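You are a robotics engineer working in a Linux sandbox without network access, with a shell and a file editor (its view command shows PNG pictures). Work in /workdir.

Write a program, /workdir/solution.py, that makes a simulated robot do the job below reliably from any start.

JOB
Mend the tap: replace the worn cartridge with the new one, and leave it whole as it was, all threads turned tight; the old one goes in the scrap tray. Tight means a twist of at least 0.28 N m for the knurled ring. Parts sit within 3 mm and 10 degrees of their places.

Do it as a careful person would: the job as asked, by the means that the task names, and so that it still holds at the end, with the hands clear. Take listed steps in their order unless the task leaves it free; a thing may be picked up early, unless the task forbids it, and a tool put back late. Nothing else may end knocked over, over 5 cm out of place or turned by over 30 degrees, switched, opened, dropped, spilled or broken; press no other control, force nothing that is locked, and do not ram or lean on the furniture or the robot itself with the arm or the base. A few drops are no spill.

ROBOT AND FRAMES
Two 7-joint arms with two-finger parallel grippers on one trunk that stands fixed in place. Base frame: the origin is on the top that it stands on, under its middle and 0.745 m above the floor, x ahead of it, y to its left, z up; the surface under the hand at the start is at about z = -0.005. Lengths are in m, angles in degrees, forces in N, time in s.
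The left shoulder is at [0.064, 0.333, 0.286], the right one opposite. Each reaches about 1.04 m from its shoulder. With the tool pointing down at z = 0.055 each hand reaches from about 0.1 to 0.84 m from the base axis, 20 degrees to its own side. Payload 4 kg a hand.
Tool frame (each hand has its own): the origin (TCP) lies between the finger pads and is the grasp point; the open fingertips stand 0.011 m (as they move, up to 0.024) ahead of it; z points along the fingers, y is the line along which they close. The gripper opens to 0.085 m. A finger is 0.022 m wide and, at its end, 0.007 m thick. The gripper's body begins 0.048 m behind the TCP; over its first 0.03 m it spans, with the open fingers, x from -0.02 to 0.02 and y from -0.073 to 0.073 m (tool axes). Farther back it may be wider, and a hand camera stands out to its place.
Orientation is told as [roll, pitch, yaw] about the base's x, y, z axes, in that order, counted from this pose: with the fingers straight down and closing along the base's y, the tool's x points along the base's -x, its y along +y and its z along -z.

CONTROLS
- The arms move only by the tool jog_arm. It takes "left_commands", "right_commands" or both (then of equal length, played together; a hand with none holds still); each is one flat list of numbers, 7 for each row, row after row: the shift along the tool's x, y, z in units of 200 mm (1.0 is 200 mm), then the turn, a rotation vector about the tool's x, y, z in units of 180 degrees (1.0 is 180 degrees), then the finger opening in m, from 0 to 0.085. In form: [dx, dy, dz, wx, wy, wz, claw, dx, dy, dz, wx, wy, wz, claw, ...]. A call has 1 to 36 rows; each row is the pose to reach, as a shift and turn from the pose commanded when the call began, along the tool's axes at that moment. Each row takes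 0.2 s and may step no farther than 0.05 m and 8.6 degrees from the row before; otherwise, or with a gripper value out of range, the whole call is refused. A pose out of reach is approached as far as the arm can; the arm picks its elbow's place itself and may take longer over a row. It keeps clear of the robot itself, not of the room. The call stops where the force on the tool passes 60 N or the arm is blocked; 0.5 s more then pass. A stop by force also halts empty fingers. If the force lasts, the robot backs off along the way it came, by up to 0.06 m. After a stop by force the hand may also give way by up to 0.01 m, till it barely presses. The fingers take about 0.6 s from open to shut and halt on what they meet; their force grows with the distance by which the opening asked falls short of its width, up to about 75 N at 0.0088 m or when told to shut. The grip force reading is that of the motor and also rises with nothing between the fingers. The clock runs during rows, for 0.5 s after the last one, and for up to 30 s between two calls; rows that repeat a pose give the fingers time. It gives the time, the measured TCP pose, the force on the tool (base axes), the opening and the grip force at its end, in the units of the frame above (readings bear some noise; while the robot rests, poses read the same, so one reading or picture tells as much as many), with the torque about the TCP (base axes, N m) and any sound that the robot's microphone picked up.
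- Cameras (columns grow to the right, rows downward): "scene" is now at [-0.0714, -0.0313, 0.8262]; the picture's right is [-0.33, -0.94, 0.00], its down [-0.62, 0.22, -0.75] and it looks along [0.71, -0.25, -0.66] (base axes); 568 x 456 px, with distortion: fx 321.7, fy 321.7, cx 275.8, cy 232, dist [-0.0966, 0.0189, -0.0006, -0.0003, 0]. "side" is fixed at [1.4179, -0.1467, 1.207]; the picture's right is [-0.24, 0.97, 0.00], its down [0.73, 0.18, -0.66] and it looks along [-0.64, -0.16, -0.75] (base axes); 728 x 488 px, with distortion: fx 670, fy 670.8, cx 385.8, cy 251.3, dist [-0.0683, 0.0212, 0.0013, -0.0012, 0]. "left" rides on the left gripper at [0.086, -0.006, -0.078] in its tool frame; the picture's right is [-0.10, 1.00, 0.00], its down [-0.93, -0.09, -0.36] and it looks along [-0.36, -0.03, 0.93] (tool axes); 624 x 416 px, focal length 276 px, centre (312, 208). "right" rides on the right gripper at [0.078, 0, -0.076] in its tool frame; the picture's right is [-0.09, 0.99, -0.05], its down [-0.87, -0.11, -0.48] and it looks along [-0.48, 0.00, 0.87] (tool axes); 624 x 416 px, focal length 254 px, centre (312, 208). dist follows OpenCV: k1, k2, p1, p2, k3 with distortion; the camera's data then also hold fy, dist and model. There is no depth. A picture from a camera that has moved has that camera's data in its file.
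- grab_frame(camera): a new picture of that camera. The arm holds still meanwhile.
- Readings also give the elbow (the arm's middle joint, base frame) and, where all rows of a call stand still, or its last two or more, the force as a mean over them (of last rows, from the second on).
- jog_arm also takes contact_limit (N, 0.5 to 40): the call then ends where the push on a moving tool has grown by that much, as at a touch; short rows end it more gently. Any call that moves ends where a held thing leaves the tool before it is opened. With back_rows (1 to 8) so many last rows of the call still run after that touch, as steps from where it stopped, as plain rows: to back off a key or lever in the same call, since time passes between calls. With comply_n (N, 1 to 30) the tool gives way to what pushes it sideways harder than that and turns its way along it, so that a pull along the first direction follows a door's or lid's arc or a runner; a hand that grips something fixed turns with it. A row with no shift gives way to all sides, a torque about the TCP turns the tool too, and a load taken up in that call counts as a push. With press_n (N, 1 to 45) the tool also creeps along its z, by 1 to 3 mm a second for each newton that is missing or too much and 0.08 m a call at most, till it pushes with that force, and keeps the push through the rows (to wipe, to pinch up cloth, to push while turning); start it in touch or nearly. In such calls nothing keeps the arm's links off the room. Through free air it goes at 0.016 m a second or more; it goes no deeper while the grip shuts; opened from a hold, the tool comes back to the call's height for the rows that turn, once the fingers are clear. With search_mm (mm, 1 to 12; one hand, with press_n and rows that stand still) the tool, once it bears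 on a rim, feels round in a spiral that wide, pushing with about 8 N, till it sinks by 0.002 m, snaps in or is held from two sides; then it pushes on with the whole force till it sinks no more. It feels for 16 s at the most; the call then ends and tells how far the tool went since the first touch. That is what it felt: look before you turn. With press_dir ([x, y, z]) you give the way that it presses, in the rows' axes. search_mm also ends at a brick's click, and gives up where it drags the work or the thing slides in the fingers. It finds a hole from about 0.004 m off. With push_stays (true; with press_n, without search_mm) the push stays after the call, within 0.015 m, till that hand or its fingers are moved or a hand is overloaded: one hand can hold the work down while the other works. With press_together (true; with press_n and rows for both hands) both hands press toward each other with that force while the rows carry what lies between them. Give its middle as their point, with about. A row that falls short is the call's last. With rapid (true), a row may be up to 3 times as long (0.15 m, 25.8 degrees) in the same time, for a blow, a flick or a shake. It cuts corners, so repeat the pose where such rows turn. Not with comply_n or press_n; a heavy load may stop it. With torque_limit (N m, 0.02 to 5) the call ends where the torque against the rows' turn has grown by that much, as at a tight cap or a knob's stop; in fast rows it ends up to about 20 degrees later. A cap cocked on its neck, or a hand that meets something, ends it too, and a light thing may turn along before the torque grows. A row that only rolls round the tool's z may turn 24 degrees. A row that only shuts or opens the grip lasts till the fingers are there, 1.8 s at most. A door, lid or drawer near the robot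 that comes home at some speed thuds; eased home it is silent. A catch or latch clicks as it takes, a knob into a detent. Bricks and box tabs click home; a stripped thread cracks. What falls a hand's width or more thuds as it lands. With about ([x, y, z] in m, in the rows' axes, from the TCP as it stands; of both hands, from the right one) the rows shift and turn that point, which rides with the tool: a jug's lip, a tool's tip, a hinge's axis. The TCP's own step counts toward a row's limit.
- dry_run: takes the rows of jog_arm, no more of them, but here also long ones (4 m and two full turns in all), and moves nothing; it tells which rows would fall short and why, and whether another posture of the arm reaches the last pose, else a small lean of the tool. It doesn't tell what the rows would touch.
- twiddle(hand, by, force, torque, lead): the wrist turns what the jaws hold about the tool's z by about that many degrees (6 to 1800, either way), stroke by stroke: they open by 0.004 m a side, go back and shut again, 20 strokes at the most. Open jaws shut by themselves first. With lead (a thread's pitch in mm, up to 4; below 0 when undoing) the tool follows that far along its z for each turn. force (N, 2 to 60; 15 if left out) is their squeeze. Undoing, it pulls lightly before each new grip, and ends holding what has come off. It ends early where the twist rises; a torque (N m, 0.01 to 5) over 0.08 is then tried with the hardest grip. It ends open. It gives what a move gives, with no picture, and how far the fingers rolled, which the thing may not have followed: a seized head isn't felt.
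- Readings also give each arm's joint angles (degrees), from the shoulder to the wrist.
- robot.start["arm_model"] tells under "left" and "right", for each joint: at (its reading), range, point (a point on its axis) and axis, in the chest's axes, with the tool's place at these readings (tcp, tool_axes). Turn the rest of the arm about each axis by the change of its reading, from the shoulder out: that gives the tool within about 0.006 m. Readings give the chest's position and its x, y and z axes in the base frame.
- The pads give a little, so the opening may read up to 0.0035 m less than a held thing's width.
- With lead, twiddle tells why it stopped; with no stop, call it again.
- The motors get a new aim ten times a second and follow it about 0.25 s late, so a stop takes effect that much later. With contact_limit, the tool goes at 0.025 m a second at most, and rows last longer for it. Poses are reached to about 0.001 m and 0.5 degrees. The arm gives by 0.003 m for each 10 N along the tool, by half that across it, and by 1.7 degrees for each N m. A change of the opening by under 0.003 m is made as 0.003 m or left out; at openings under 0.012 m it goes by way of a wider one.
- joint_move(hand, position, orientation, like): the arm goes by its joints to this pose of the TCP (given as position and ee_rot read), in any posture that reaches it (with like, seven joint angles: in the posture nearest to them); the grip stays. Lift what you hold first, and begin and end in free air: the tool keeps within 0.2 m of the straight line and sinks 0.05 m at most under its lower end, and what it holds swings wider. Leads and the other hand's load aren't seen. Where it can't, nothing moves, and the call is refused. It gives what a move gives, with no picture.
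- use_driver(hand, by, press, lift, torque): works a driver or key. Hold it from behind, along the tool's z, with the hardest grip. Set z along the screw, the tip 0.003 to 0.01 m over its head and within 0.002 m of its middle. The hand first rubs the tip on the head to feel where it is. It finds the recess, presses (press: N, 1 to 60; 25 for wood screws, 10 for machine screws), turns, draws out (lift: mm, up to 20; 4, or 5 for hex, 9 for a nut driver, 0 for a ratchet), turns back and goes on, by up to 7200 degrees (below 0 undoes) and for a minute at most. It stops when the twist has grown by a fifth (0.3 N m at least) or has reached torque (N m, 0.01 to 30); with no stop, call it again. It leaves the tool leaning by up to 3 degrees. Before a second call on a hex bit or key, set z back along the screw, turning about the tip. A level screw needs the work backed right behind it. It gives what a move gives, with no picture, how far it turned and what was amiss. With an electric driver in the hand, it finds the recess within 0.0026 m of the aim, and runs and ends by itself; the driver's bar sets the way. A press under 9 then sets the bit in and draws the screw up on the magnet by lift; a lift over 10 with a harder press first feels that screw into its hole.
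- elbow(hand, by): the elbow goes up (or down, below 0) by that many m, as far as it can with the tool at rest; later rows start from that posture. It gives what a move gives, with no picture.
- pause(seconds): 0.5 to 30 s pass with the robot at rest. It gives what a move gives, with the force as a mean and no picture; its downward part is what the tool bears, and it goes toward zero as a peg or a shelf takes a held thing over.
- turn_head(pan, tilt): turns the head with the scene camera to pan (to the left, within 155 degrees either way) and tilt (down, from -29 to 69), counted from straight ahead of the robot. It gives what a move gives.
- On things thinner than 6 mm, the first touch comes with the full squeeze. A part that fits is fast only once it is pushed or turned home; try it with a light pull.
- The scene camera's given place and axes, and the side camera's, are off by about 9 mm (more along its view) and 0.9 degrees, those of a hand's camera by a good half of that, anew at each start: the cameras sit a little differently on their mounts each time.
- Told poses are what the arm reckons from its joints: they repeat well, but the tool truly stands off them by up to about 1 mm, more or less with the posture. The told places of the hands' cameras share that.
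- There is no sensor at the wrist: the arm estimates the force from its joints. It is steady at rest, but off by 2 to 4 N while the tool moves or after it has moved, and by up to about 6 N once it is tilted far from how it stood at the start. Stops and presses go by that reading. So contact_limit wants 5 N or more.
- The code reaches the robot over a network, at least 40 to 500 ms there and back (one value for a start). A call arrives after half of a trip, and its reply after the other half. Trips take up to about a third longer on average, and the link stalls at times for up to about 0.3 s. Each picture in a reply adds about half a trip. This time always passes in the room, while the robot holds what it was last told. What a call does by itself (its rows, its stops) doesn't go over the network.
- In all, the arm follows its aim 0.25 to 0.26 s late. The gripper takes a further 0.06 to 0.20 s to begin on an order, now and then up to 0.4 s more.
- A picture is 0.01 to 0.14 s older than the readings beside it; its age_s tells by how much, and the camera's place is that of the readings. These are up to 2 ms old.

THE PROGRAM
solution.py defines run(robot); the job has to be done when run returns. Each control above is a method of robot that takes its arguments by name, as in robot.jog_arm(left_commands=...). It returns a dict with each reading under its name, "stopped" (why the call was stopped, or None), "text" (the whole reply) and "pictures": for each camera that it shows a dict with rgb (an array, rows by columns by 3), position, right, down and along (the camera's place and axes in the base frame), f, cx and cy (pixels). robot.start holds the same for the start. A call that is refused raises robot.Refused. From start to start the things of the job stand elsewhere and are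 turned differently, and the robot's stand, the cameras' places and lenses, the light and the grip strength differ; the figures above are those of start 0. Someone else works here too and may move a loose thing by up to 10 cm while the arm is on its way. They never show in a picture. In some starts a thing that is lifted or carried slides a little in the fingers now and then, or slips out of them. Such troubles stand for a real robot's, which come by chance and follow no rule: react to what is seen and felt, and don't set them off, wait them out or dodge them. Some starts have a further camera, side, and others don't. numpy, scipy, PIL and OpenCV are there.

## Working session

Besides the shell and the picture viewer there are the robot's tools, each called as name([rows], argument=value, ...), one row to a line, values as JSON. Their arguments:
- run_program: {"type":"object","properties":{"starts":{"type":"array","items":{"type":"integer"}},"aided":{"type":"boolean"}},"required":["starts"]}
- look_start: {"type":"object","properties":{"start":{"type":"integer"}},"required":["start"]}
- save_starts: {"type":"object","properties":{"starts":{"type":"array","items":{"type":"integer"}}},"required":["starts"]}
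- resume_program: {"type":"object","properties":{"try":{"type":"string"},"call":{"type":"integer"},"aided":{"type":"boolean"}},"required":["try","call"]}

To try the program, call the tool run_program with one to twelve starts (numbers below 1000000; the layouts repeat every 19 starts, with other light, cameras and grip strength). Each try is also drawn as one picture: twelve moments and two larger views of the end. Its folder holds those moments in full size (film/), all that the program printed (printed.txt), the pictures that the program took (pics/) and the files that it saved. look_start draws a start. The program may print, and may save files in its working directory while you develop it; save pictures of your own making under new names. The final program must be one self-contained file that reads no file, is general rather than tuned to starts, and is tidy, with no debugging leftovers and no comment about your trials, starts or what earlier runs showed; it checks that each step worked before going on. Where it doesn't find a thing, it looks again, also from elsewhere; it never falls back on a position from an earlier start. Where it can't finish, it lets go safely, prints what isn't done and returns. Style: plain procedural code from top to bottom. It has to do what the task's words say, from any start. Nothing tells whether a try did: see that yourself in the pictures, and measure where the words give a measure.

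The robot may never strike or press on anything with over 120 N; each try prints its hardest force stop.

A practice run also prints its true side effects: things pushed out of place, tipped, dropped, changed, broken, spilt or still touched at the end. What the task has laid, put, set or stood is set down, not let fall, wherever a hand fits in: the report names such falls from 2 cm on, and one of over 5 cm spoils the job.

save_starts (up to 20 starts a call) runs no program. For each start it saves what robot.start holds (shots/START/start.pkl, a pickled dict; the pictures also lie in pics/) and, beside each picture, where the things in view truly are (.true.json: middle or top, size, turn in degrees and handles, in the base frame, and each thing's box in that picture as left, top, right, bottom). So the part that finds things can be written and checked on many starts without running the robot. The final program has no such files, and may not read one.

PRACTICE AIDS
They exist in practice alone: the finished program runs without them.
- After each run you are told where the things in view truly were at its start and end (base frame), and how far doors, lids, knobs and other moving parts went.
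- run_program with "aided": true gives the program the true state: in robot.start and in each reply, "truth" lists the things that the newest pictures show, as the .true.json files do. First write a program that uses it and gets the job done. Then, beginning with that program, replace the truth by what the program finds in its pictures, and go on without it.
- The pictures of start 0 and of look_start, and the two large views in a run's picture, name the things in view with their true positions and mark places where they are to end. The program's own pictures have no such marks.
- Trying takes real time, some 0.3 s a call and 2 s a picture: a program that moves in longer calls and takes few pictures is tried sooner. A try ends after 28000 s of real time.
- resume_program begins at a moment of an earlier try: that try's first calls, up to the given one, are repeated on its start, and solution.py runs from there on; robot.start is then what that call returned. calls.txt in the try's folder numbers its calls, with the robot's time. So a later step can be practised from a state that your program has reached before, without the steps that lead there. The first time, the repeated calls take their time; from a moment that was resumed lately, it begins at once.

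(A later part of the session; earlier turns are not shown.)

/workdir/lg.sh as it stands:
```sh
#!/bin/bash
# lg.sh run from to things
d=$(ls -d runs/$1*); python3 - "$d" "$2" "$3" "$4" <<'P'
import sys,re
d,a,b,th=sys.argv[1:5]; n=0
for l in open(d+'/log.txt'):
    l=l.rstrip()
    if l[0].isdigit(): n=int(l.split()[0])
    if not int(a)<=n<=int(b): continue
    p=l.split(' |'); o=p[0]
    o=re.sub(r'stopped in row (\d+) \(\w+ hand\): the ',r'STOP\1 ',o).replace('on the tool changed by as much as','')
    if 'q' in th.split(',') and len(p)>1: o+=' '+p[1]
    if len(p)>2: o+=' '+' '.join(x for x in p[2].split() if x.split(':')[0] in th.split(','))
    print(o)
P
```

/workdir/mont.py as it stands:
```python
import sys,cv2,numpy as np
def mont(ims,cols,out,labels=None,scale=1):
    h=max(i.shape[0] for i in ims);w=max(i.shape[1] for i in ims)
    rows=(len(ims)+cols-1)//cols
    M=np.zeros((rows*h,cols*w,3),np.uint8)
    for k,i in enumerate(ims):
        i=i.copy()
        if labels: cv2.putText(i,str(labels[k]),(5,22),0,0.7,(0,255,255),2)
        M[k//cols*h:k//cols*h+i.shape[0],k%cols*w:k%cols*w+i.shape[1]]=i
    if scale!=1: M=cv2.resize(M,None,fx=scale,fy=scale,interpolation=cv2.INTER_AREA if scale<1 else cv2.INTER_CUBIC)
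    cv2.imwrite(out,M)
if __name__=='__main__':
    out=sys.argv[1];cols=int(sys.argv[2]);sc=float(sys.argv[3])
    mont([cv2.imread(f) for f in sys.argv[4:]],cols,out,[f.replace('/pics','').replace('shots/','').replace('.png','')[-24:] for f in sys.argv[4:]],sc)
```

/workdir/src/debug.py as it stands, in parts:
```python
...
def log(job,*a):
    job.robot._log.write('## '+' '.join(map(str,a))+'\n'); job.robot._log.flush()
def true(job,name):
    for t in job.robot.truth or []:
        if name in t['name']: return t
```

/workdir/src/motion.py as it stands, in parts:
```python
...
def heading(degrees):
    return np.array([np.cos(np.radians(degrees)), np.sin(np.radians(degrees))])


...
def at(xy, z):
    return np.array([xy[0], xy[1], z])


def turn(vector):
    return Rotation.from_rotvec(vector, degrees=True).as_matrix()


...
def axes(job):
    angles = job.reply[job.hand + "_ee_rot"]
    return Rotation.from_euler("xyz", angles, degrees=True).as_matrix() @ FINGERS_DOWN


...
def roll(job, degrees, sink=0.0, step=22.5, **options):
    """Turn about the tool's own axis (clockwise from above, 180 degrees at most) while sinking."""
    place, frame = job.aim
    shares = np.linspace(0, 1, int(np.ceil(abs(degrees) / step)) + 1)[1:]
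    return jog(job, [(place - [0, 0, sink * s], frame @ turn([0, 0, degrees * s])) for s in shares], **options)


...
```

```bash
cd /workdir && f() { ./lg.sh $1 $2 $3 $4 | sed 's/hand out of reach approached as far as the arm can//; s/(1 is at the shoulder)//' | cut -c1-290; }; f 021_start1 148 151 q; f 021_start4 127 129 q; f 021_start3 283 285 q;  f 021_start12 203 204 q; f 021_start16 255 272 q,mixe | cut -c1-190; python3 - <<'E'
import json,numpy as np,pickle
for i in range(19):
    T={}
    for c in('scene','left','right','side'):
        try:
            j=json.load(open(f'shots/{i}/pics/000_{c}.true.json'))
        except Exception as e: continue
        for t in (j if isinstance(j,list) else j.get('things',[])):
            if 'centre' in t or 'middle' in t: T[t['name']]=t
    g=lambda n:np.array(T[n].get('centre',T[n].get('middle'))[:2])
    c=g('chrome dome'); a=np.radians(T['chrome dome']['yaw']-90); R=np.array([[np.cos(a),np.sin(a)],[-np.sin(a),np.cos(a)]])
    o=[i,c,round(np.degrees(a))]
    for h in(0.333,-0.333): o.append([round(float(np.linalg.norm(g(n)-[0.06,h])),2) for n in('chrome dome','new cartridge','scrap tray')])
    for n in('new cartridge','scrap tray','tap repair board','tap leaflet'):
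        if n in T: o.append(np.round(R@(g(n)-c),2)); 
        if n in T and 'tap' in n: o.append(round(T[n]['yaw']-T['chrome dome']['yaw']))
    print(*o)
E
```

```text
127 move<lift<work t 197.1 [560.6 -305.0 200.2] [-0.1 0.0 135.1] F [0.4 -0.8 -0.8] T [0.07 -0.07 0.07] w 22.7   q 144 -49 108 86 47 79 -84 
128 pic right pic<work
129 move<work t 200.2 [736.8 -149.7 199.4] [-0.5 8.0 -168.3] F [1.1 0.2 -1.1] T [0.01 0.0 0.02] w 22.7  {'right ': 'row 9 (row 9: joint 1 at its end ; short by 0.016 m and 4.0 degrees)'} q 175 -71 92 41 79 96 -26 
283 move<take<work t 395.0 [223.8 -465.3 87.9] [-9.0 -1.2 -138.8] F [-1.2 -0.7 -0.3] T [0.24 -0.29 0.03] w 85.2   q -88 76 -104 136 62 89 -8 
284 pic right pic<take<work
285 move<move_exactly<take t 396.2 [223.7 -465.2 43.9] [-2.4 -0.4 -138.9] F [0.2 -0.7 1.0] T [0.26 -0.06 0.02] w 60.4  {'right ': 'row 3 (row 3: joint 4 at its end ; short by 0.015 m and 2.0 degrees)'} q -87 79 -98 145 75 85 -17 
203 pic left pic<take<work
204 move<move_exactly<take t 377.4 [667.9 -211.1 81.1] [-11.2 11.4 92.9] F [0.7 0.4 0.8] T [-0.3 0.19 0.06] w 54.5  {'left ': 'row 2 (row 2: joint 4 at its end ; short by 0.012 m and 5.0 degrees)' 'the left upper arm leant on something up to 16 N': '' 'hardest press of base trunk or arm so
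255 shift<press<work t 467.9 [437.3 251.4 145.4] [0.0 0.1 -103.6] F [-0.5 1.0 10.4] T [-0.1 0.3 -0.26] w 42.4   q 62 66 104 114 -63 92 -21 mixe:471,269,60/116/0
256 roll<work t 471.6 [437.4 253.5 144.7] [0.1 -0.1 154.8] F [-0.7 -1.8 5.6] T [1.47 -0.3 -0.13] w 42.4 STOP10 torque grew by the amount(M)  q 62 51 88 114 -54 74 70 mixe:472,270,60/117/0
257 shift<ease<work t 472.7 [437.6 253.4 144.8] [-0.1 0.1 154.8] F [2.2 4.8 3.6] T [-0.86 -0.1 0.27] w 42.4   q 62 50 88 114 -54 74 70 mixe:472,269,60/117/0
258 grip<work t 474.5 [437.5 254.0 144.6] [-0.1 -0.1 154.9] F [0.5 0.6 1.0] T [0.02 -0.12 -0.11] w 51.3   q 62 51 88 114 -54 74 70 mixe:472,270,60/116/0
259 roll<work t 477.0 [437.2 253.5 144.9] [-0.1 0.5 -103.5] F [1.3 -0.3 1.7] T [0.15 0.03 -0.03] w 50.8   q 61 68 105 114 -64 94 -20 mixe:472,270,60/116/0
260 move<work t 478.1 [436.8 251.2 145.0] [-0.1 0.4 -103.8] F [0.9 0.0 0.7] T [0.08 -0.01 0.02] w 51.3   q 62 68 105 114 -64 94 -20 mixe:472,270,60/116/0
261 move<move_exactly<work t 479.8 [436.8 251.4 143.4] [0.3 0.1 -103.8] F [1.6 0.7 -0.3] T [0.07 0.13 -0.05] w 50.8   q 62 68 105 114 -64 93 -20 mixe:472,270,60/116/0
262 grip<work t 482.0 [438.2 251.4 143.8] [0.3 -0.1 -103.9] F [5.9 -0.4 0.8] T [0.02 0.29 -0.2] w 42.4   q 61 68 105 114 -64 93 -20 mixe:472,270,60/116/0
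263 shift<press<work t 483.7 [438.2 251.4 143.8] [0.3 -0.1 -103.9] F [2.1 -1.6 14.0] T [0.33 0.16 -0.02] w 42.4   q 61 68 105 114 -64 93 -20 mixe:472,270,60/116/0
264 roll<work t 484.9 [437.7 251.3 143.8] [0.3 -0.1 -108.5] F [-0.9 -3.8 19.5] T [0.78 0.14 0.24] w 42.4   q 62 67 104 114 -64 92 -16 mixe:472,269,60/116/0
265 work t 486.0 [437.8 251.7 143.7] [0.4 0.1 -108.7] F [0.5 -3.4 20.2] T [0.61 1.05 0.3] w 42.4   q 62 67 104 114 -64 92 -16 mixe:472,270,60/116/0
266 work t 487.1 [437.7 252.0 143.6] [0.4 0.1 -108.6] F [-4.1 3.5 13.0] T [-0.68 -1.54 0.4] w 42.4   q 62 67 104 114 -64 92 -16 mixe:471,270,60/117/0
267 roll<work t 488.4 [437.2 252.1 143.5] [0.3 0.0 -113.3] F [-4.4 2.1 11.7] T [-0.3 -1.5 0.17] w 42.4   q 62 66 104 114 -63 92 -11 mixe:471,270,60/115/0
268 work t 489.5 [437.4 252.1 143.3] [0.4 0.2 -113.6] F [-0.6 5.3 7.4] T [-0.71 -1.64 -0.24] w 42.4   q 62 66 104 114 -64 92 -11 mixe:471,270,60/115/0
269 work t 490.7 [437.5 252.1 143.1] [0.5 0.2 -113.6] F [4.9 -2.2 15.3] T [1.14 1.84 0.1] w 42.4   q 62 66 104 114 -64 92 -10 mixe:472,270,60/115/0
270 roll<work t 492.0 [437.7 251.9 142.8] [0.3 -0.1 -118.1] F [4.7 -1.5 16.9] T [1.29 1.97 0.43] w 42.4   q 62 66 103 114 -63 91 -7 mixe:473,268,60/113/0
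271 work t 493.1 [437.6 251.9 142.6] [0.3 0.0 -118.5] F [5.4 0.8 1.9] T [0.53 0.78 -0.39] w 42.1   q 62 66 103 114 -63 91 -6 mixe:473,268,60/113/0
272 work t 494.2 [437.5 251.8 142.3] [0.1 0.0 -118.5] F [-0.2 3.9 6.5] T [-0.86 -1.49 -0.15] w 42.1   q 62 66 102 114 -63 91 -6 mixe:472,268,60/113/0Traceback (most recent call last):
  File "<stdin>", line 3, in <module>
FileNotFoundError: [Errno 2] No such file or directory: 'runs/021_start1\nruns/021_start10\nruns/021_start12\nruns/021_start13\nruns/021_start16\nruns/021_start18\nruns/021_start19/log.txt'
Traceback (most recent call last):
  File "<stdin>", line 13, in <module>
  File "<stdin>", line 10, in <lambda>
KeyError: 'scrap tray'
```

```bash
cd /workdir && sed -i 's|d=$(ls -d runs/$1\*)|d=$(ls -d runs/$1* \| head -1)|' lg.sh && python3 - <<'E'
import glob,re,numpy as np,cv2
ds=sorted(glob.glob('runs/021*')+glob.glob('runs/018*')); ims=[]
for d in ds:
    Q=[];S=[];T=[]
    for l in open(d+'/log.txt'):
        p=l.rstrip().split(' |')
        if len(p)>1: Q.append(np.array(p[1].split()[1:],float)); S.append(' work t' in l and 'reach' in l); T.append(np.array(re.search(r'T \[([^]]*)\]',l).group(1).split(),float))
    Q=np.array(Q);T=np.array(T); im=np.full((200,640,3),255,np.uint8); cv2.line(im,(0,100),(640,100),(200,200,200))
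    for j,c in((0,(255,0,0)),(1,(0,160,0)),(2,(0,0,255))):
        cv2.polylines(im,[np.int32(np.c_[np.arange(len(Q))*2,100-Q[:,j]/1.8])],False,c)
    for i,t in enumerate(T): cv2.line(im,(2*i,199),(2*i,int(199-20*np.hypot(t[0],t[1]))),(0,0,0))
    cv2.putText(im,d[5:],(480,20),0,0.6,(0,0,0)); ims.append(im)
from mont import mont
mont(ims,3,'tmp/m.png',None,0.85)
import json,pickle
for i in range(19):
    T={}
    for f in glob.glob(f'shots/{i}/pics/*.true.json'):
        j=json.load(open(f))
        for t in (j if isinstance(j,list) else j.get('things',[])): T[t['name']]=t
    g=lambda n:np.array(T[n].get('centre',T[n].get('top'))[:2])
    c=g('chrome dome'); a=np.radians(T['chrome dome']['yaw']-90); R=np.array([[np.cos(a),np.sin(a)],[-np.sin(a),np.cos(a)]])
    o=[i,c,round(np.degrees(a))]
    for h in(0.333,-0.333): o.append([round(float(np.linalg.norm(g(n)-[0.06,h])),2) for n in('chrome dome','new cartridge','scrap tray')])
    for n in('new cartridge','scrap tray','tap repair board','tap leaflet'):
        if n in T: o.append(np.round(R@(g(n)-c),2)); 
        if n in T and 'tap' in n: o.append(round(T[n]['yaw']-T['chrome dome']['yaw']))
    print(*o)
E
```

```text
0 [ 0.607 -0.399] -44 [0.91, 1.06, 0.93] [0.55, 0.77, 0.71] [0.15 0.16] [0.02 0.21] [-0.29  0.06] 10
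1 [ 0.601 -0.33 ] -46 [0.86, 0.93, 0.82] [0.54, 0.72, 0.68] [0.07 0.17] [-0.04  0.2 ] [-0.33 -0.01] -5
2 [ 0.423 -0.022] 10 [0.51, 0.53, 0.31] [0.48, 0.76, 0.64] [0.19 0.21] [-0.02  0.26] [0.03 0.  ] -10 [-0.25  0.12] -9
3 [ 0.405 -0.3  ] -49 [0.72, 0.79, 0.69] [0.35, 0.62, 0.53] [0.07 0.27] [-0.01  0.21] [-0.23  0.07] -7
4 [ 0.561 -0.305] -45 [0.81, 0.92, 0.83] [0.5, 0.69, 0.71] [0.11 0.15] [0.01 0.25] [-0.34  0.03] 16
5 [ 0.506 -0.113] -12 [0.63, 0.63, 0.51] [0.5, 0.64, 0.63] [0.07 0.14] [-0.04  0.22] [-0.3  0.1] -10
6 [ 0.414 -0.356] -45 [0.77, 0.85, 0.71] [0.35, 0.61, 0.57] [0.11 0.24] [-0.03  0.28] [0.03 0.02] -1 [-0.31  0.09] 17
7 [0.405 0.245] 33 [0.36, 0.38, 0.18] [0.67, 0.88, 0.75] [0.13 0.18] [-0.07  0.23] [ 0.06 -0.02] 9 [-0.24 -0.11] 7
8 [ 0.446 -0.078] -10 [0.56, 0.66, 0.53] [0.46, 0.77, 0.66] [0.2  0.23] [0.06 0.21] [0.06 0.01] -1 [-0.27  0.07] 3
9 [ 0.423 -0.25 ] -49 [0.69, 0.79, 0.6] [0.37, 0.57, 0.57] [0.11 0.17] [-0.09  0.24] [ 0.06 -0.  ] 11 [-0.28 -0.05] 21
10 [ 0.497 -0.096] -20 [0.61, 0.71, 0.59] [0.5, 0.76, 0.69] [0.15 0.21] [0.03 0.21] [ 0.07 -0.02] 6 [-0.28 -0.02] 9
11 [ 0.353 -0.412] -44 [0.8, 0.89, 0.73] [0.3, 0.57, 0.46] [0.15 0.23] [-0.    0.24] [ 0.07 -0.01] -9 [-0.26  0.17] -4
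12 [0.542 0.034] 4 [0.57, 0.57, 0.44] [0.61, 0.79, 0.7] [0.09 0.19] [-0.04  0.2 ] [0.05 0.  ] 0 [-0.3   0.01] 3
13 [ 0.45  -0.254] -33 [0.7, 0.66, 0.77] [0.4, 0.57, 0.7] [0.01 0.21] [0.12 0.29] [0.05 0.01] -4 [-0.29  0.08] 9
14 [ 0.496 -0.106] -20 [0.62, 0.6, 0.5] [0.49, 0.7, 0.63] [0.04 0.23] [-0.07  0.21] [ 0.04 -0.02] 7 [-0.29 -0.01] 4
15 [ 0.457 -0.248] -27 [0.7, 0.72, 0.62] [0.41, 0.68, 0.62] [0.1  0.29] [0.   0.27] [-0.28  0.17] -12
16 [0.436 0.253] 27 [0.38, 0.3, 0.3] [0.7, 0.63, 0.83] [-0.09  0.02] [0.   0.22] [ 0.04 -0.02] 9 [-0.29 -0.07] -2
17 [ 0.55  -0.093] -22 [0.65, 0.7, 0.59] [0.55, 0.76, 0.72] [0.09 0.2 ] [-0.02  0.23] [-0.28 -0.08] -1
18 [0.412 0.294] 58 [0.35, 0.34, 0.26] [0.72, 0.86, 0.86] [0.13 0.12] [0.1  0.26] [ 0.05 -0.02] -11 [-0.25 -0.04] -9
```

View /workdir/tmp/m.png

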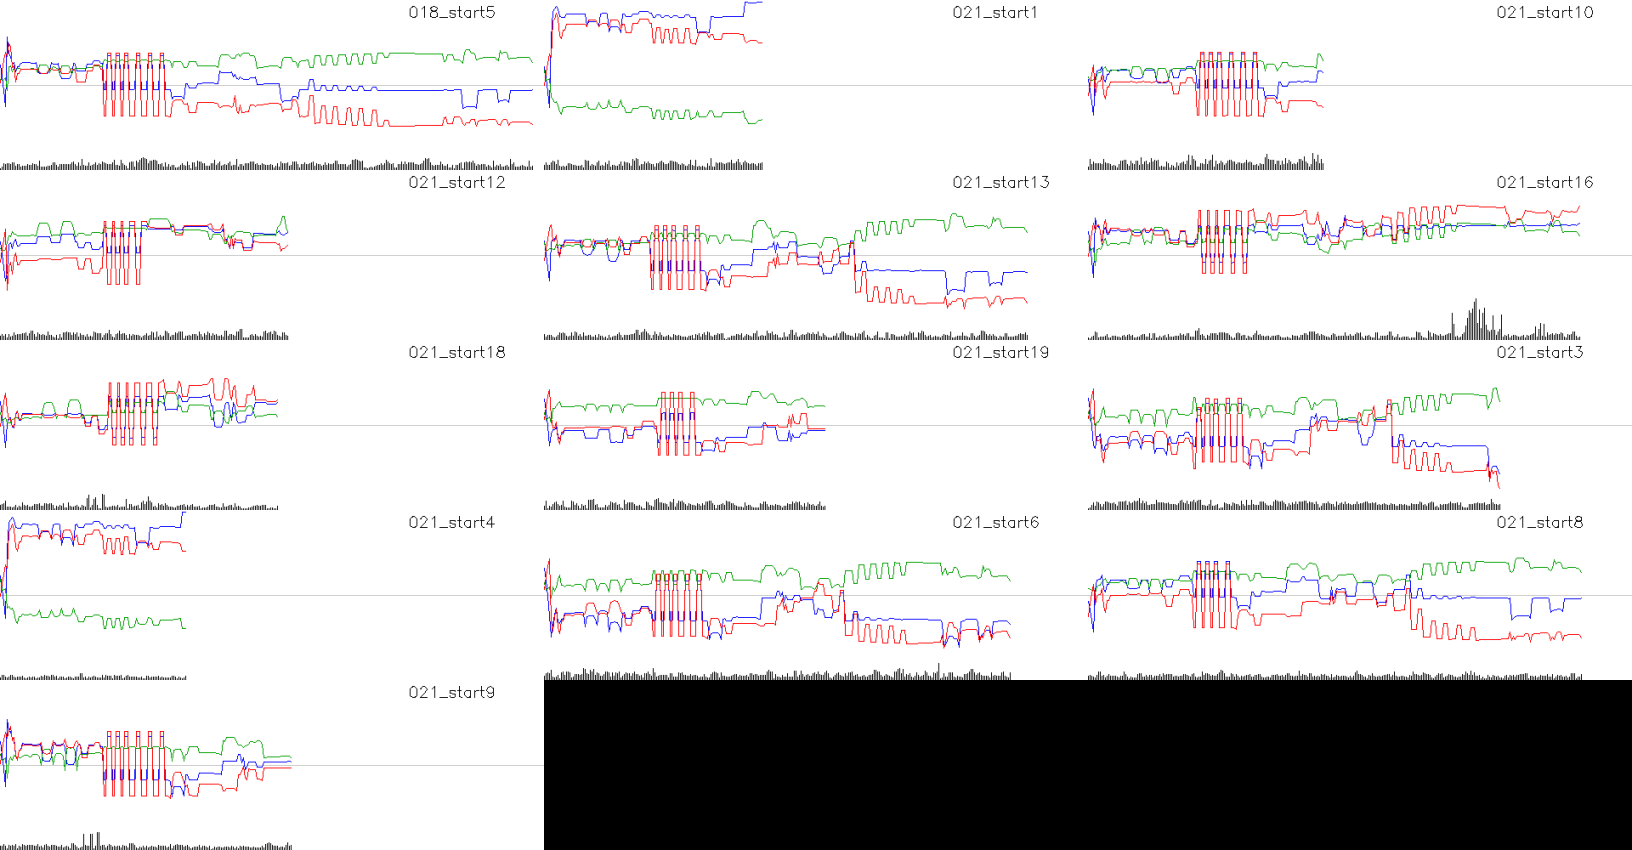

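```bash
cd /workdir && cat > src/seeing0.py <<'E'


# ---------------------------------------------------------------- pictures

def make_view(picture, fix=np.zeros(6)):
    """A picture with its camera; fix corrects the camera's told place and turn, in its own axes."""
    told = np.array([picture["right"], picture["down"], picture["along"]], float).T
    view = SimpleNamespace(rgb=np.array(picture["rgb"], np.float32), told=told,
                           told_place=np.array(picture["position"], float),
                           focal=np.array([picture["f"], picture.get("fy", picture["f"])]),
                           centre=np.array([picture["cx"], picture["cy"]]) - 0.5, dist=picture.get("dist"))
    view.clear = np.ones(view.rgb.shape[:2], np.float32)
    return refit(view, fix)


def refit(view, fix):
    view.place, view.frame = view.told_place + view.told @ fix[:3], view.told @ turn(fix[3:])
    return view


def project(view, points):
    local = (np.asarray(points) - view.place) @ view.frame
    flat = local[..., :2] / np.maximum(local[..., 2:], 1e-4)
    if view.dist is not None:
        square = np.minimum((flat ** 2).sum(-1, keepdims=True), 2.0)
        flat = flat * (1 + view.dist[0] * square + view.dist[1] * square ** 2)
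    return np.clip(flat * view.focal + view.centre, -9000, 9000)


def unproject(view, pixels, z):
    """Where the rays through these pixels of a hand's camera meet the level z."""
    flat = (np.asarray(pixels, float) - view.centre) / view.focal
    rays = np.concatenate([flat, np.ones_like(flat[..., :1])], -1) @ view.frame.T
    return view.place + rays * (z - view.place[2]) / rays[..., 2:]


def sample(image, pixels):
    """The image's values at these pixels; 0 outside it."""
    listed = np.asarray(pixels, np.float32).reshape(-1, 2)
    padded = np.pad(listed, ((0, -len(listed) % 512), (0, 0))).reshape(-1, 512, 2)
    values = cv2.remap(image, padded, None, cv2.INTER_LINEAR)
    return values.reshape(-1, *image.shape[2:])[:len(listed)].reshape(*np.shape(pixels)[:-1], *image.shape[2:])


def grid(middle, half, cell, z):
    """Points of a level square."""
    steps = np.arange(-round(half / cell), round(half / cell) + 1) * cell
    x, y = np.meshgrid(middle[0] + steps, middle[1] + steps)
    return np.dstack([x, y, np.full_like(x, z)])
E
cat > dev.py <<'E'
import glob,pickle,json,os,sys,time
import numpy as np,cv2
from mont import mont
np.set_printoptions(precision=2,suppress=True,linewidth=170)
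for f in ['src/motion.py']+sorted(glob.glob('src/seeing*.py')): exec(compile(open(f).read(),f,'exec'))
def shot(i):
    s=pickle.load(open(f'shots/{i}/start.pkl','rb')); T={}
    for f in glob.glob(f'shots/{i}/pics/*.true.json'):
        j=json.load(open(f))
        for t in (j if isinstance(j,list) else j.get('things',[])): T[t['name']]=t
    return s,T
def pics(d):
    o=[]
    for f in sorted(glob.glob(d+'/p[0-9]*.pkl')):
        p=pickle.load(open(f,'rb')); p['n']=int(f.split('/p')[-1][:-4]); p['T']={t['name']:t for t in p.get('truth') or [] if 'centre' in t or t['name'] not in [u['name'] for u in p['truth'] if 'centre' in u]}; o.append(p)
    return o
def bgr(a): return np.ascontiguousarray(np.clip(a,0,255).astype(np.uint8)[:,:,::-1])
RUNS=sorted(glob.glob('runs/021*'))
E
cat > t1.py <<'E'
from dev import *
ims=[]
for i in range(19):
    s,T=shot(i); v=make_view(s['pictures']['scene']); G=grid([0.5,0],0.8,0.004,0.005)[:,100:330]
    o=bgr(sample(v.rgb,project(v,G))); ims.append(np.ascontiguousarray(o.transpose(1,0,2)[::-1,::-1]))
mont(ims,4,'tmp/m.png',list(range(19)))
E
python3 t1.py
```

```text
(no output)
```

View /workdir/tmp/m.png

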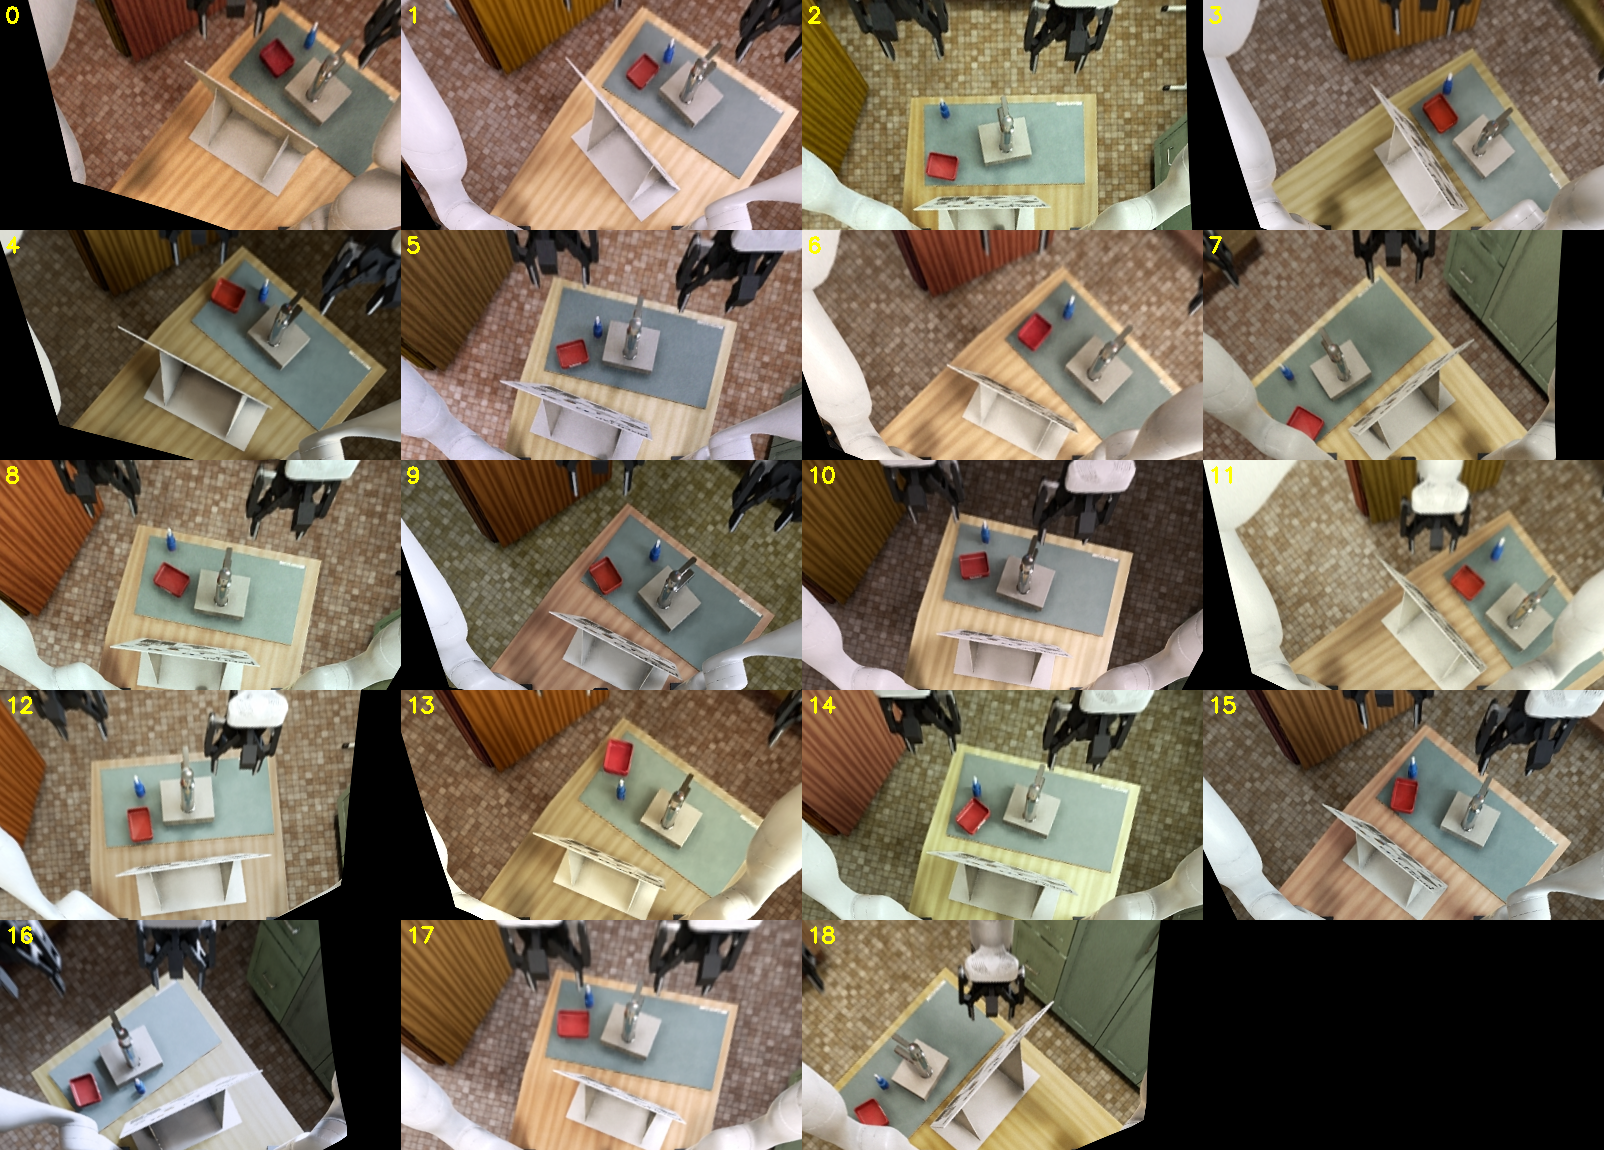

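```bash
cd /workdir && cat > t2.py <<'E'
from dev import *
ims=[];lab=[]
for d in RUNS[:12:2]:
    for p in pics(d)[1:5]: ims.append(bgr(p['rgb'])); lab.append(d[14:]+' %d'%p['n'])
mont(ims,4,'tmp/m.png',lab,0.6)
P={p['n']:p for p in pics('runs/018_start5')}
mont([bgr(P[341]['rgb'][0:300,0:300]),bgr(P[167]['rgb'][0:300,20:320]),bgr(P[318]['rgb'][100:400,0:400])],3,'tmp/m2.png',None,1.4)
E
python3 t2.py
```

```text
(no output)
```

View /workdir/tmp/m.png

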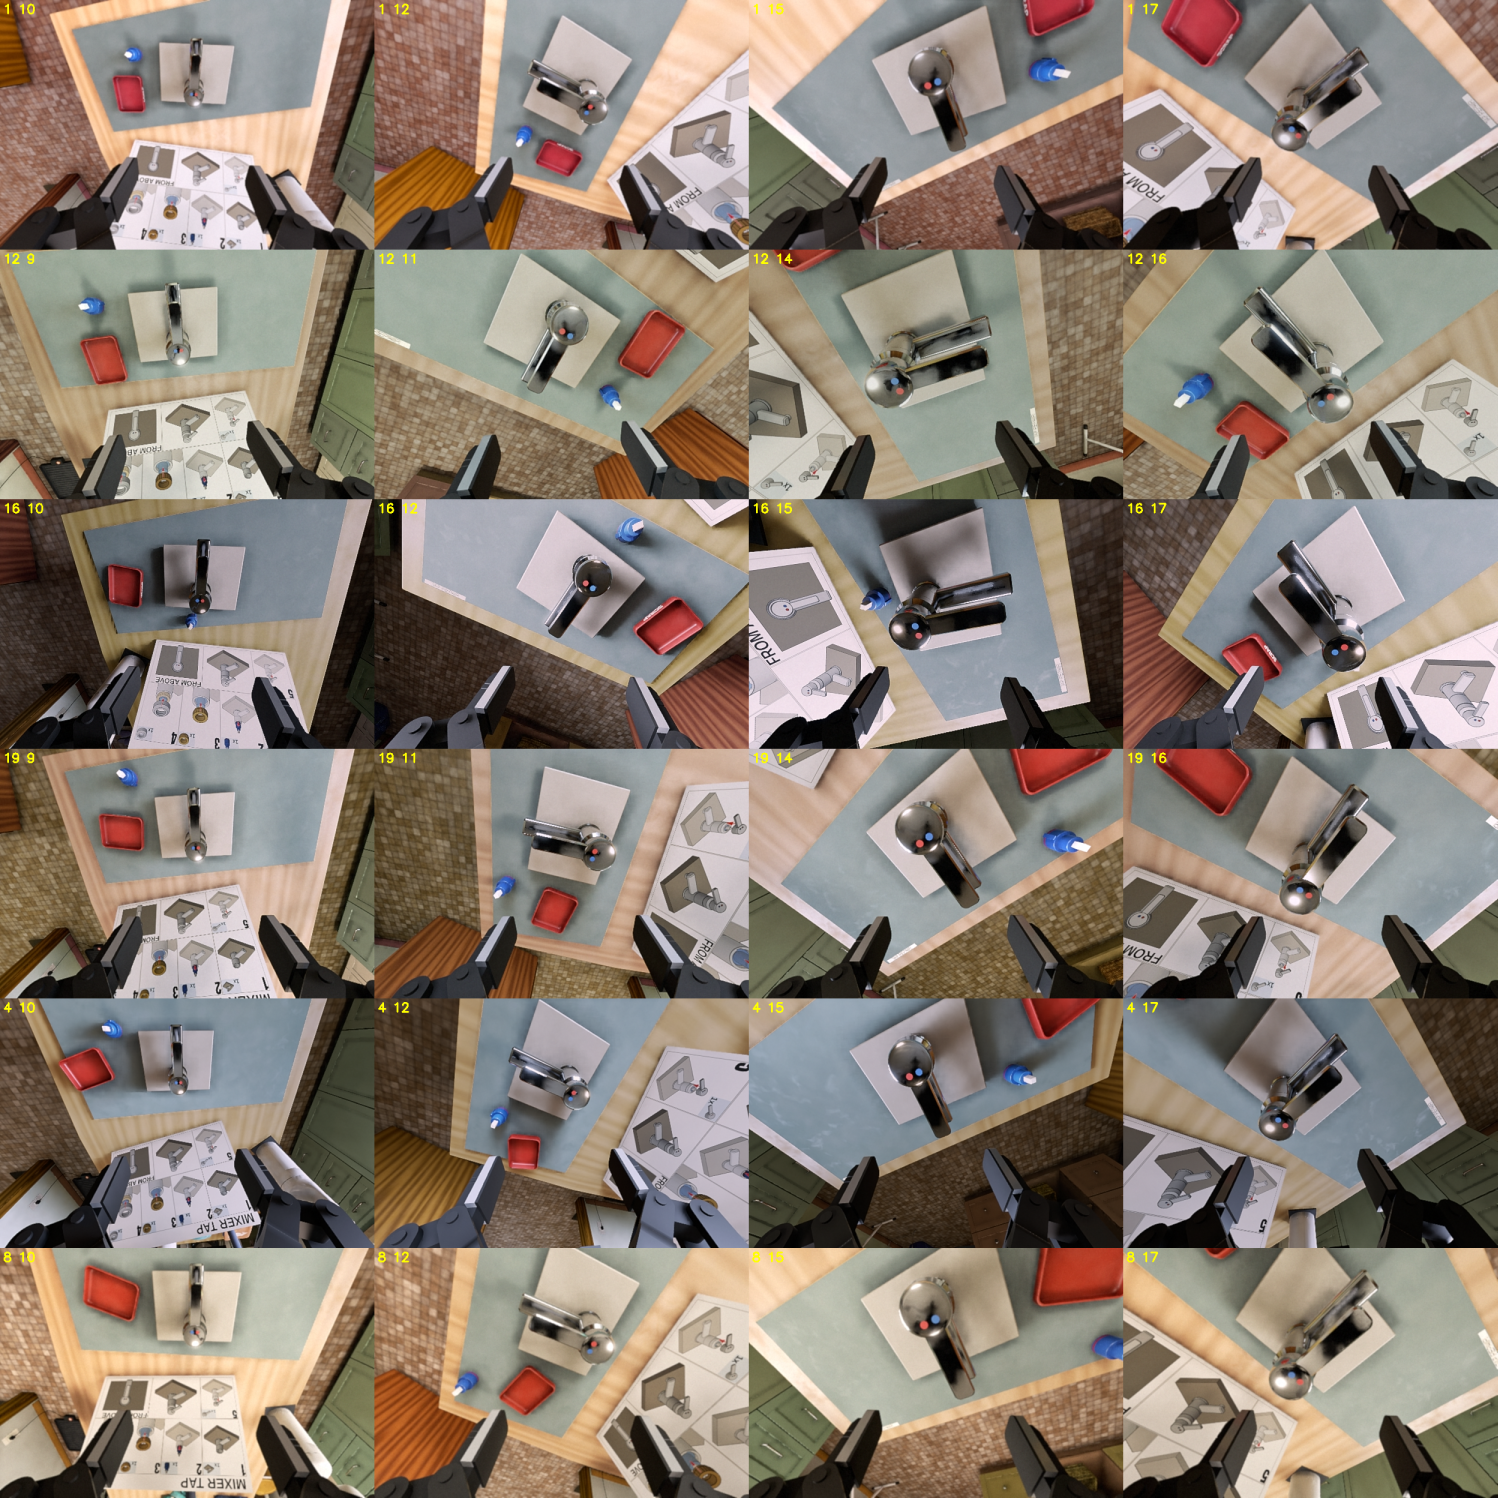

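View /workdir/tmp/m2.png

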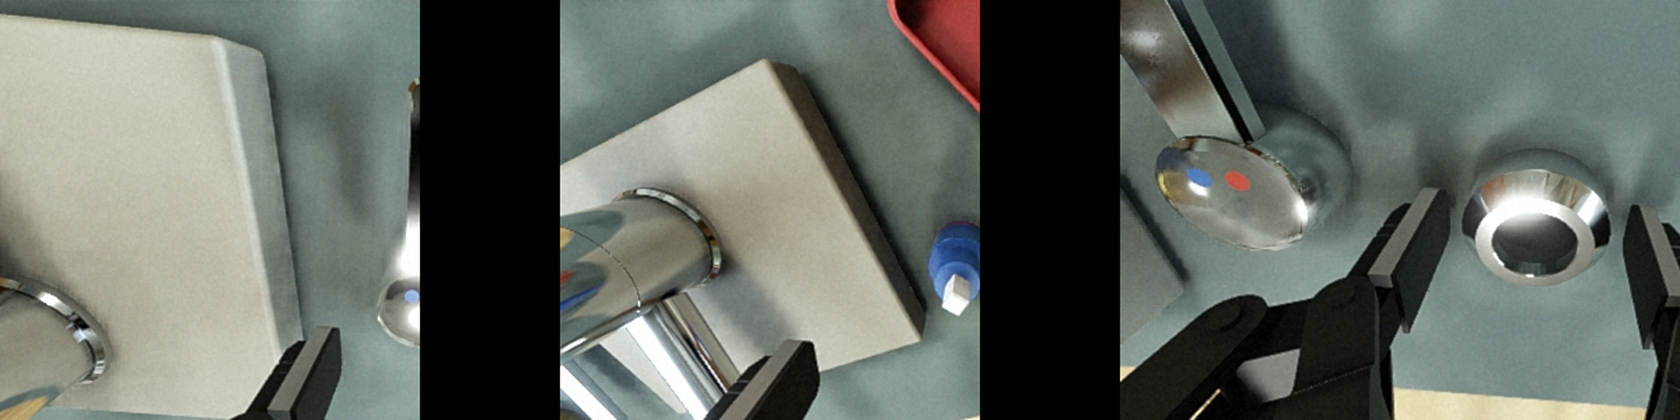

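```bash
cd /workdir && cat > src/seeing1.py <<'E'


def tints(rgb):
    """Brightness, redness and blueness on a log scale, so that shade and a colour cast only shift them."""
    r, g, b = np.moveaxis(np.log(rgb + 8), -1, 0)
    return np.stack([g, r - (g + b) / 2, b - g], -1)


def blur(image, sigma):
    return cv2.GaussianBlur(image, (0, 0), sigma)


def placed(points, xy, z, yaw, scale):
    """Points of a model, given in mm, in the base frame."""
    return at(xy, z) + np.asarray(points, float) * scale / 1000 @ turn([0, 0, yaw]).T


def hull_mask(view, points, margin=0):
    mask = np.zeros(view.rgb.shape[:2], np.uint8)
    hull = cv2.convexHull(np.int32(project(view, points).round()))
    cv2.fillConvexPoly(mask, hull, 1)
    cv2.polylines(mask, [hull], True, 1, 2 * margin + 1)
    return mask


def box(u, v, z):
    return np.array([(a, b, c) for a in u for b in v for c in z], float)


def circle(radius, z, count=48):
    return np.array([at(radius * heading(a), z) for a in np.arange(count) * 360 / count])


# ---------------------------------------------------------------- finding the tap

SLAB_BACK, SLAB_FRONT, SLAB_SIDE, SLAB_TOP = -40.0, 110.0, 85.0, 28.0
DOTS = np.array([[8.0, -4.0, 165.0], [8.0, 4.0, 165.0]])


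def search_slab(view, middle, half, floor, yaws):
    """The best place for a pale slab on an even, cooler ground: its score, the column's place and the spout's way."""
    cell, best = 0.005, (-np.inf, None, None)
    image = np.dstack([tints(blur(view.rgb, 0.8)), view.clear])
    square = grid([0, 0], half + 0.12, cell, 0) * 1000
    long, wide = round((SLAB_FRONT - SLAB_BACK) / 2000 / cell), round(SLAB_SIDE / 1000 / cell)
    probes = [(np.array([a * long, b * wide * 0.6]), np.array([a, 0])) for a in (-1, 1) for b in (-1, 1)]
    probes += [(np.array([a * long * 0.55, b * wide]), np.array([0, b])) for a in (-1, 0, 1) for b in (-1, 1)]
    for yaw in yaws:
        points = placed(square, middle, floor + SLAB_TOP / 1000, yaw, 1.0)
        top = sample(image, project(view, points))
        strips = [cv2.blur(top, (2, 8)), cv2.blur(top, (8, 2))]
        steps, around = [], []
        for point, normal in probes:
            inner, outer, beyond = (np.roll(strips[abs(normal[1])], -np.int32(point + k * normal), (1, 0))
                                    for k in (-1.5, 2, 6))
            seen = (inner[..., 3] > 0.99) & (beyond[..., 3] > 0.99)
            paler, warmer = inner[..., :2].sum(-1) - outer[..., :2].sum(-1), inner[..., 1] - beyond[..., 1]
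            steps.append(seen * np.clip(np.minimum(paler / 0.3, np.minimum(warmer, 0.65 - warmer) / 0.15), -1, 1)
                         + 0.1 * seen * np.clip(paler, -1, 1))
            around.append(beyond[..., 1:3])
        uneven = np.abs(around - np.median(around, 0)).sum(-1)
        score = np.mean(steps, 0) - 3 * np.minimum(uneven, 0.15).mean(0)
        spot = np.unravel_index(score.argmax(), score.shape)
        if score[spot] > best[0]:
            best = score[spot], points[spot][:2] - (SLAB_FRONT + SLAB_BACK) / 2000 * heading(yaw), yaw
    return best
E
cat > t1.py <<'E'
from dev import *
for i in range(19):
    s,T=shot(i); v=make_view(s['pictures']['scene']); t0=time.time()
    sc,c,a=search_slab(v,[0.5,0],0.6,0.003,np.arange(-90,90,10))
    print(i,round(sc,2),(c-T['chrome dome']['centre'][:2])*1000,a-T['chrome dome']['yaw']+90,round(time.time()-t0,1))
for d in RUNS:
    p=pics(d)[1]; T=p['T']; v=make_view(p); t0=time.time()
    sc,c,a=search_slab(v,T['chrome dome']['centre'][:2],0.2,0.003,T['chrome dome']['yaw']-90+np.arange(-41,40,4))
    print(d,round(sc,2),(c-T['chrome dome']['centre'][:2])*1000,a-T['chrome dome']['yaw']+90,round(time.time()-t0,1))
E
python3 t1.py
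```

```text
0 0.56 [-22.73 -98.14] 84.0 1.3
1 0.45 [-20.96 -53.2 ] 86.0 1.2
2 0.74 [-17.42  10.43] 0.0 1.3
3 0.55 [-7.75 17.97] -1.0 1.3
4 0.54 [-1.74 33.36] 5.0 1.3
5 0.55 [ 189. -297.] -78.0 1.3
6 0.41 [ 18.12 -14.26] 85.0 1.3
7 0.77 [  5.31 -19.65] -3.0 1.3
8 0.44 [-10.     2.97] 0.0 1.3
9 0.56 [-19.94 -46.74] 89.0 1.2
10 0.62 [-19.66  19.11] 0.0 1.3
11 0.43 [ 23.81 -45.96] 94.0 1.2
12 0.41 [18. 31.] -94.0 1.3
13 0.52 [7.94 1.15] 3.0 1.3
14 0.52 [-11.41   5.19] 0.0 1.3
15 0.8 [1.61 6.31] -3.0 1.3
16 0.39 [-21.09  24.64] -7.0 1.2
17 0.56 [-19.27   2.  ] 2.0 1.3
18 0.62 [-22.35  -5.13] 2.0 1.2
runs/021_start1 0.74 [0. 0.] -1.0 0.3
runs/021_start10 0.71 [-1.08 11.13] -1.0 0.3
runs/021_start12 0.36 [ -4.47 -10.25] -1.0 0.3
runs/021_start13 0.73 [-1.83  6.83] 3.0 0.3
runs/021_start16 0.37 [ 4.38 -8.99] -1.0 0.3
runs/021_start18 0.63 [6.92 1.47] -1.0 0.3
runs/021_start19 0.48 [-7.07 -7.07] -1.0 0.3
runs/021_start3 0.5 [ 8.28 13.47] -1.0 0.3
runs/021_start4 0.56 [-10.67  -3.35] -1.0 0.3
runs/021_start6 0.55 [-3.35 10.67] -1.0 0.3
runs/021_start8 0.48 [0.95 4.91] -1.0 0.3
runs/021_start9 0.4 [14.09 -1.23] -1.0 0.3
```

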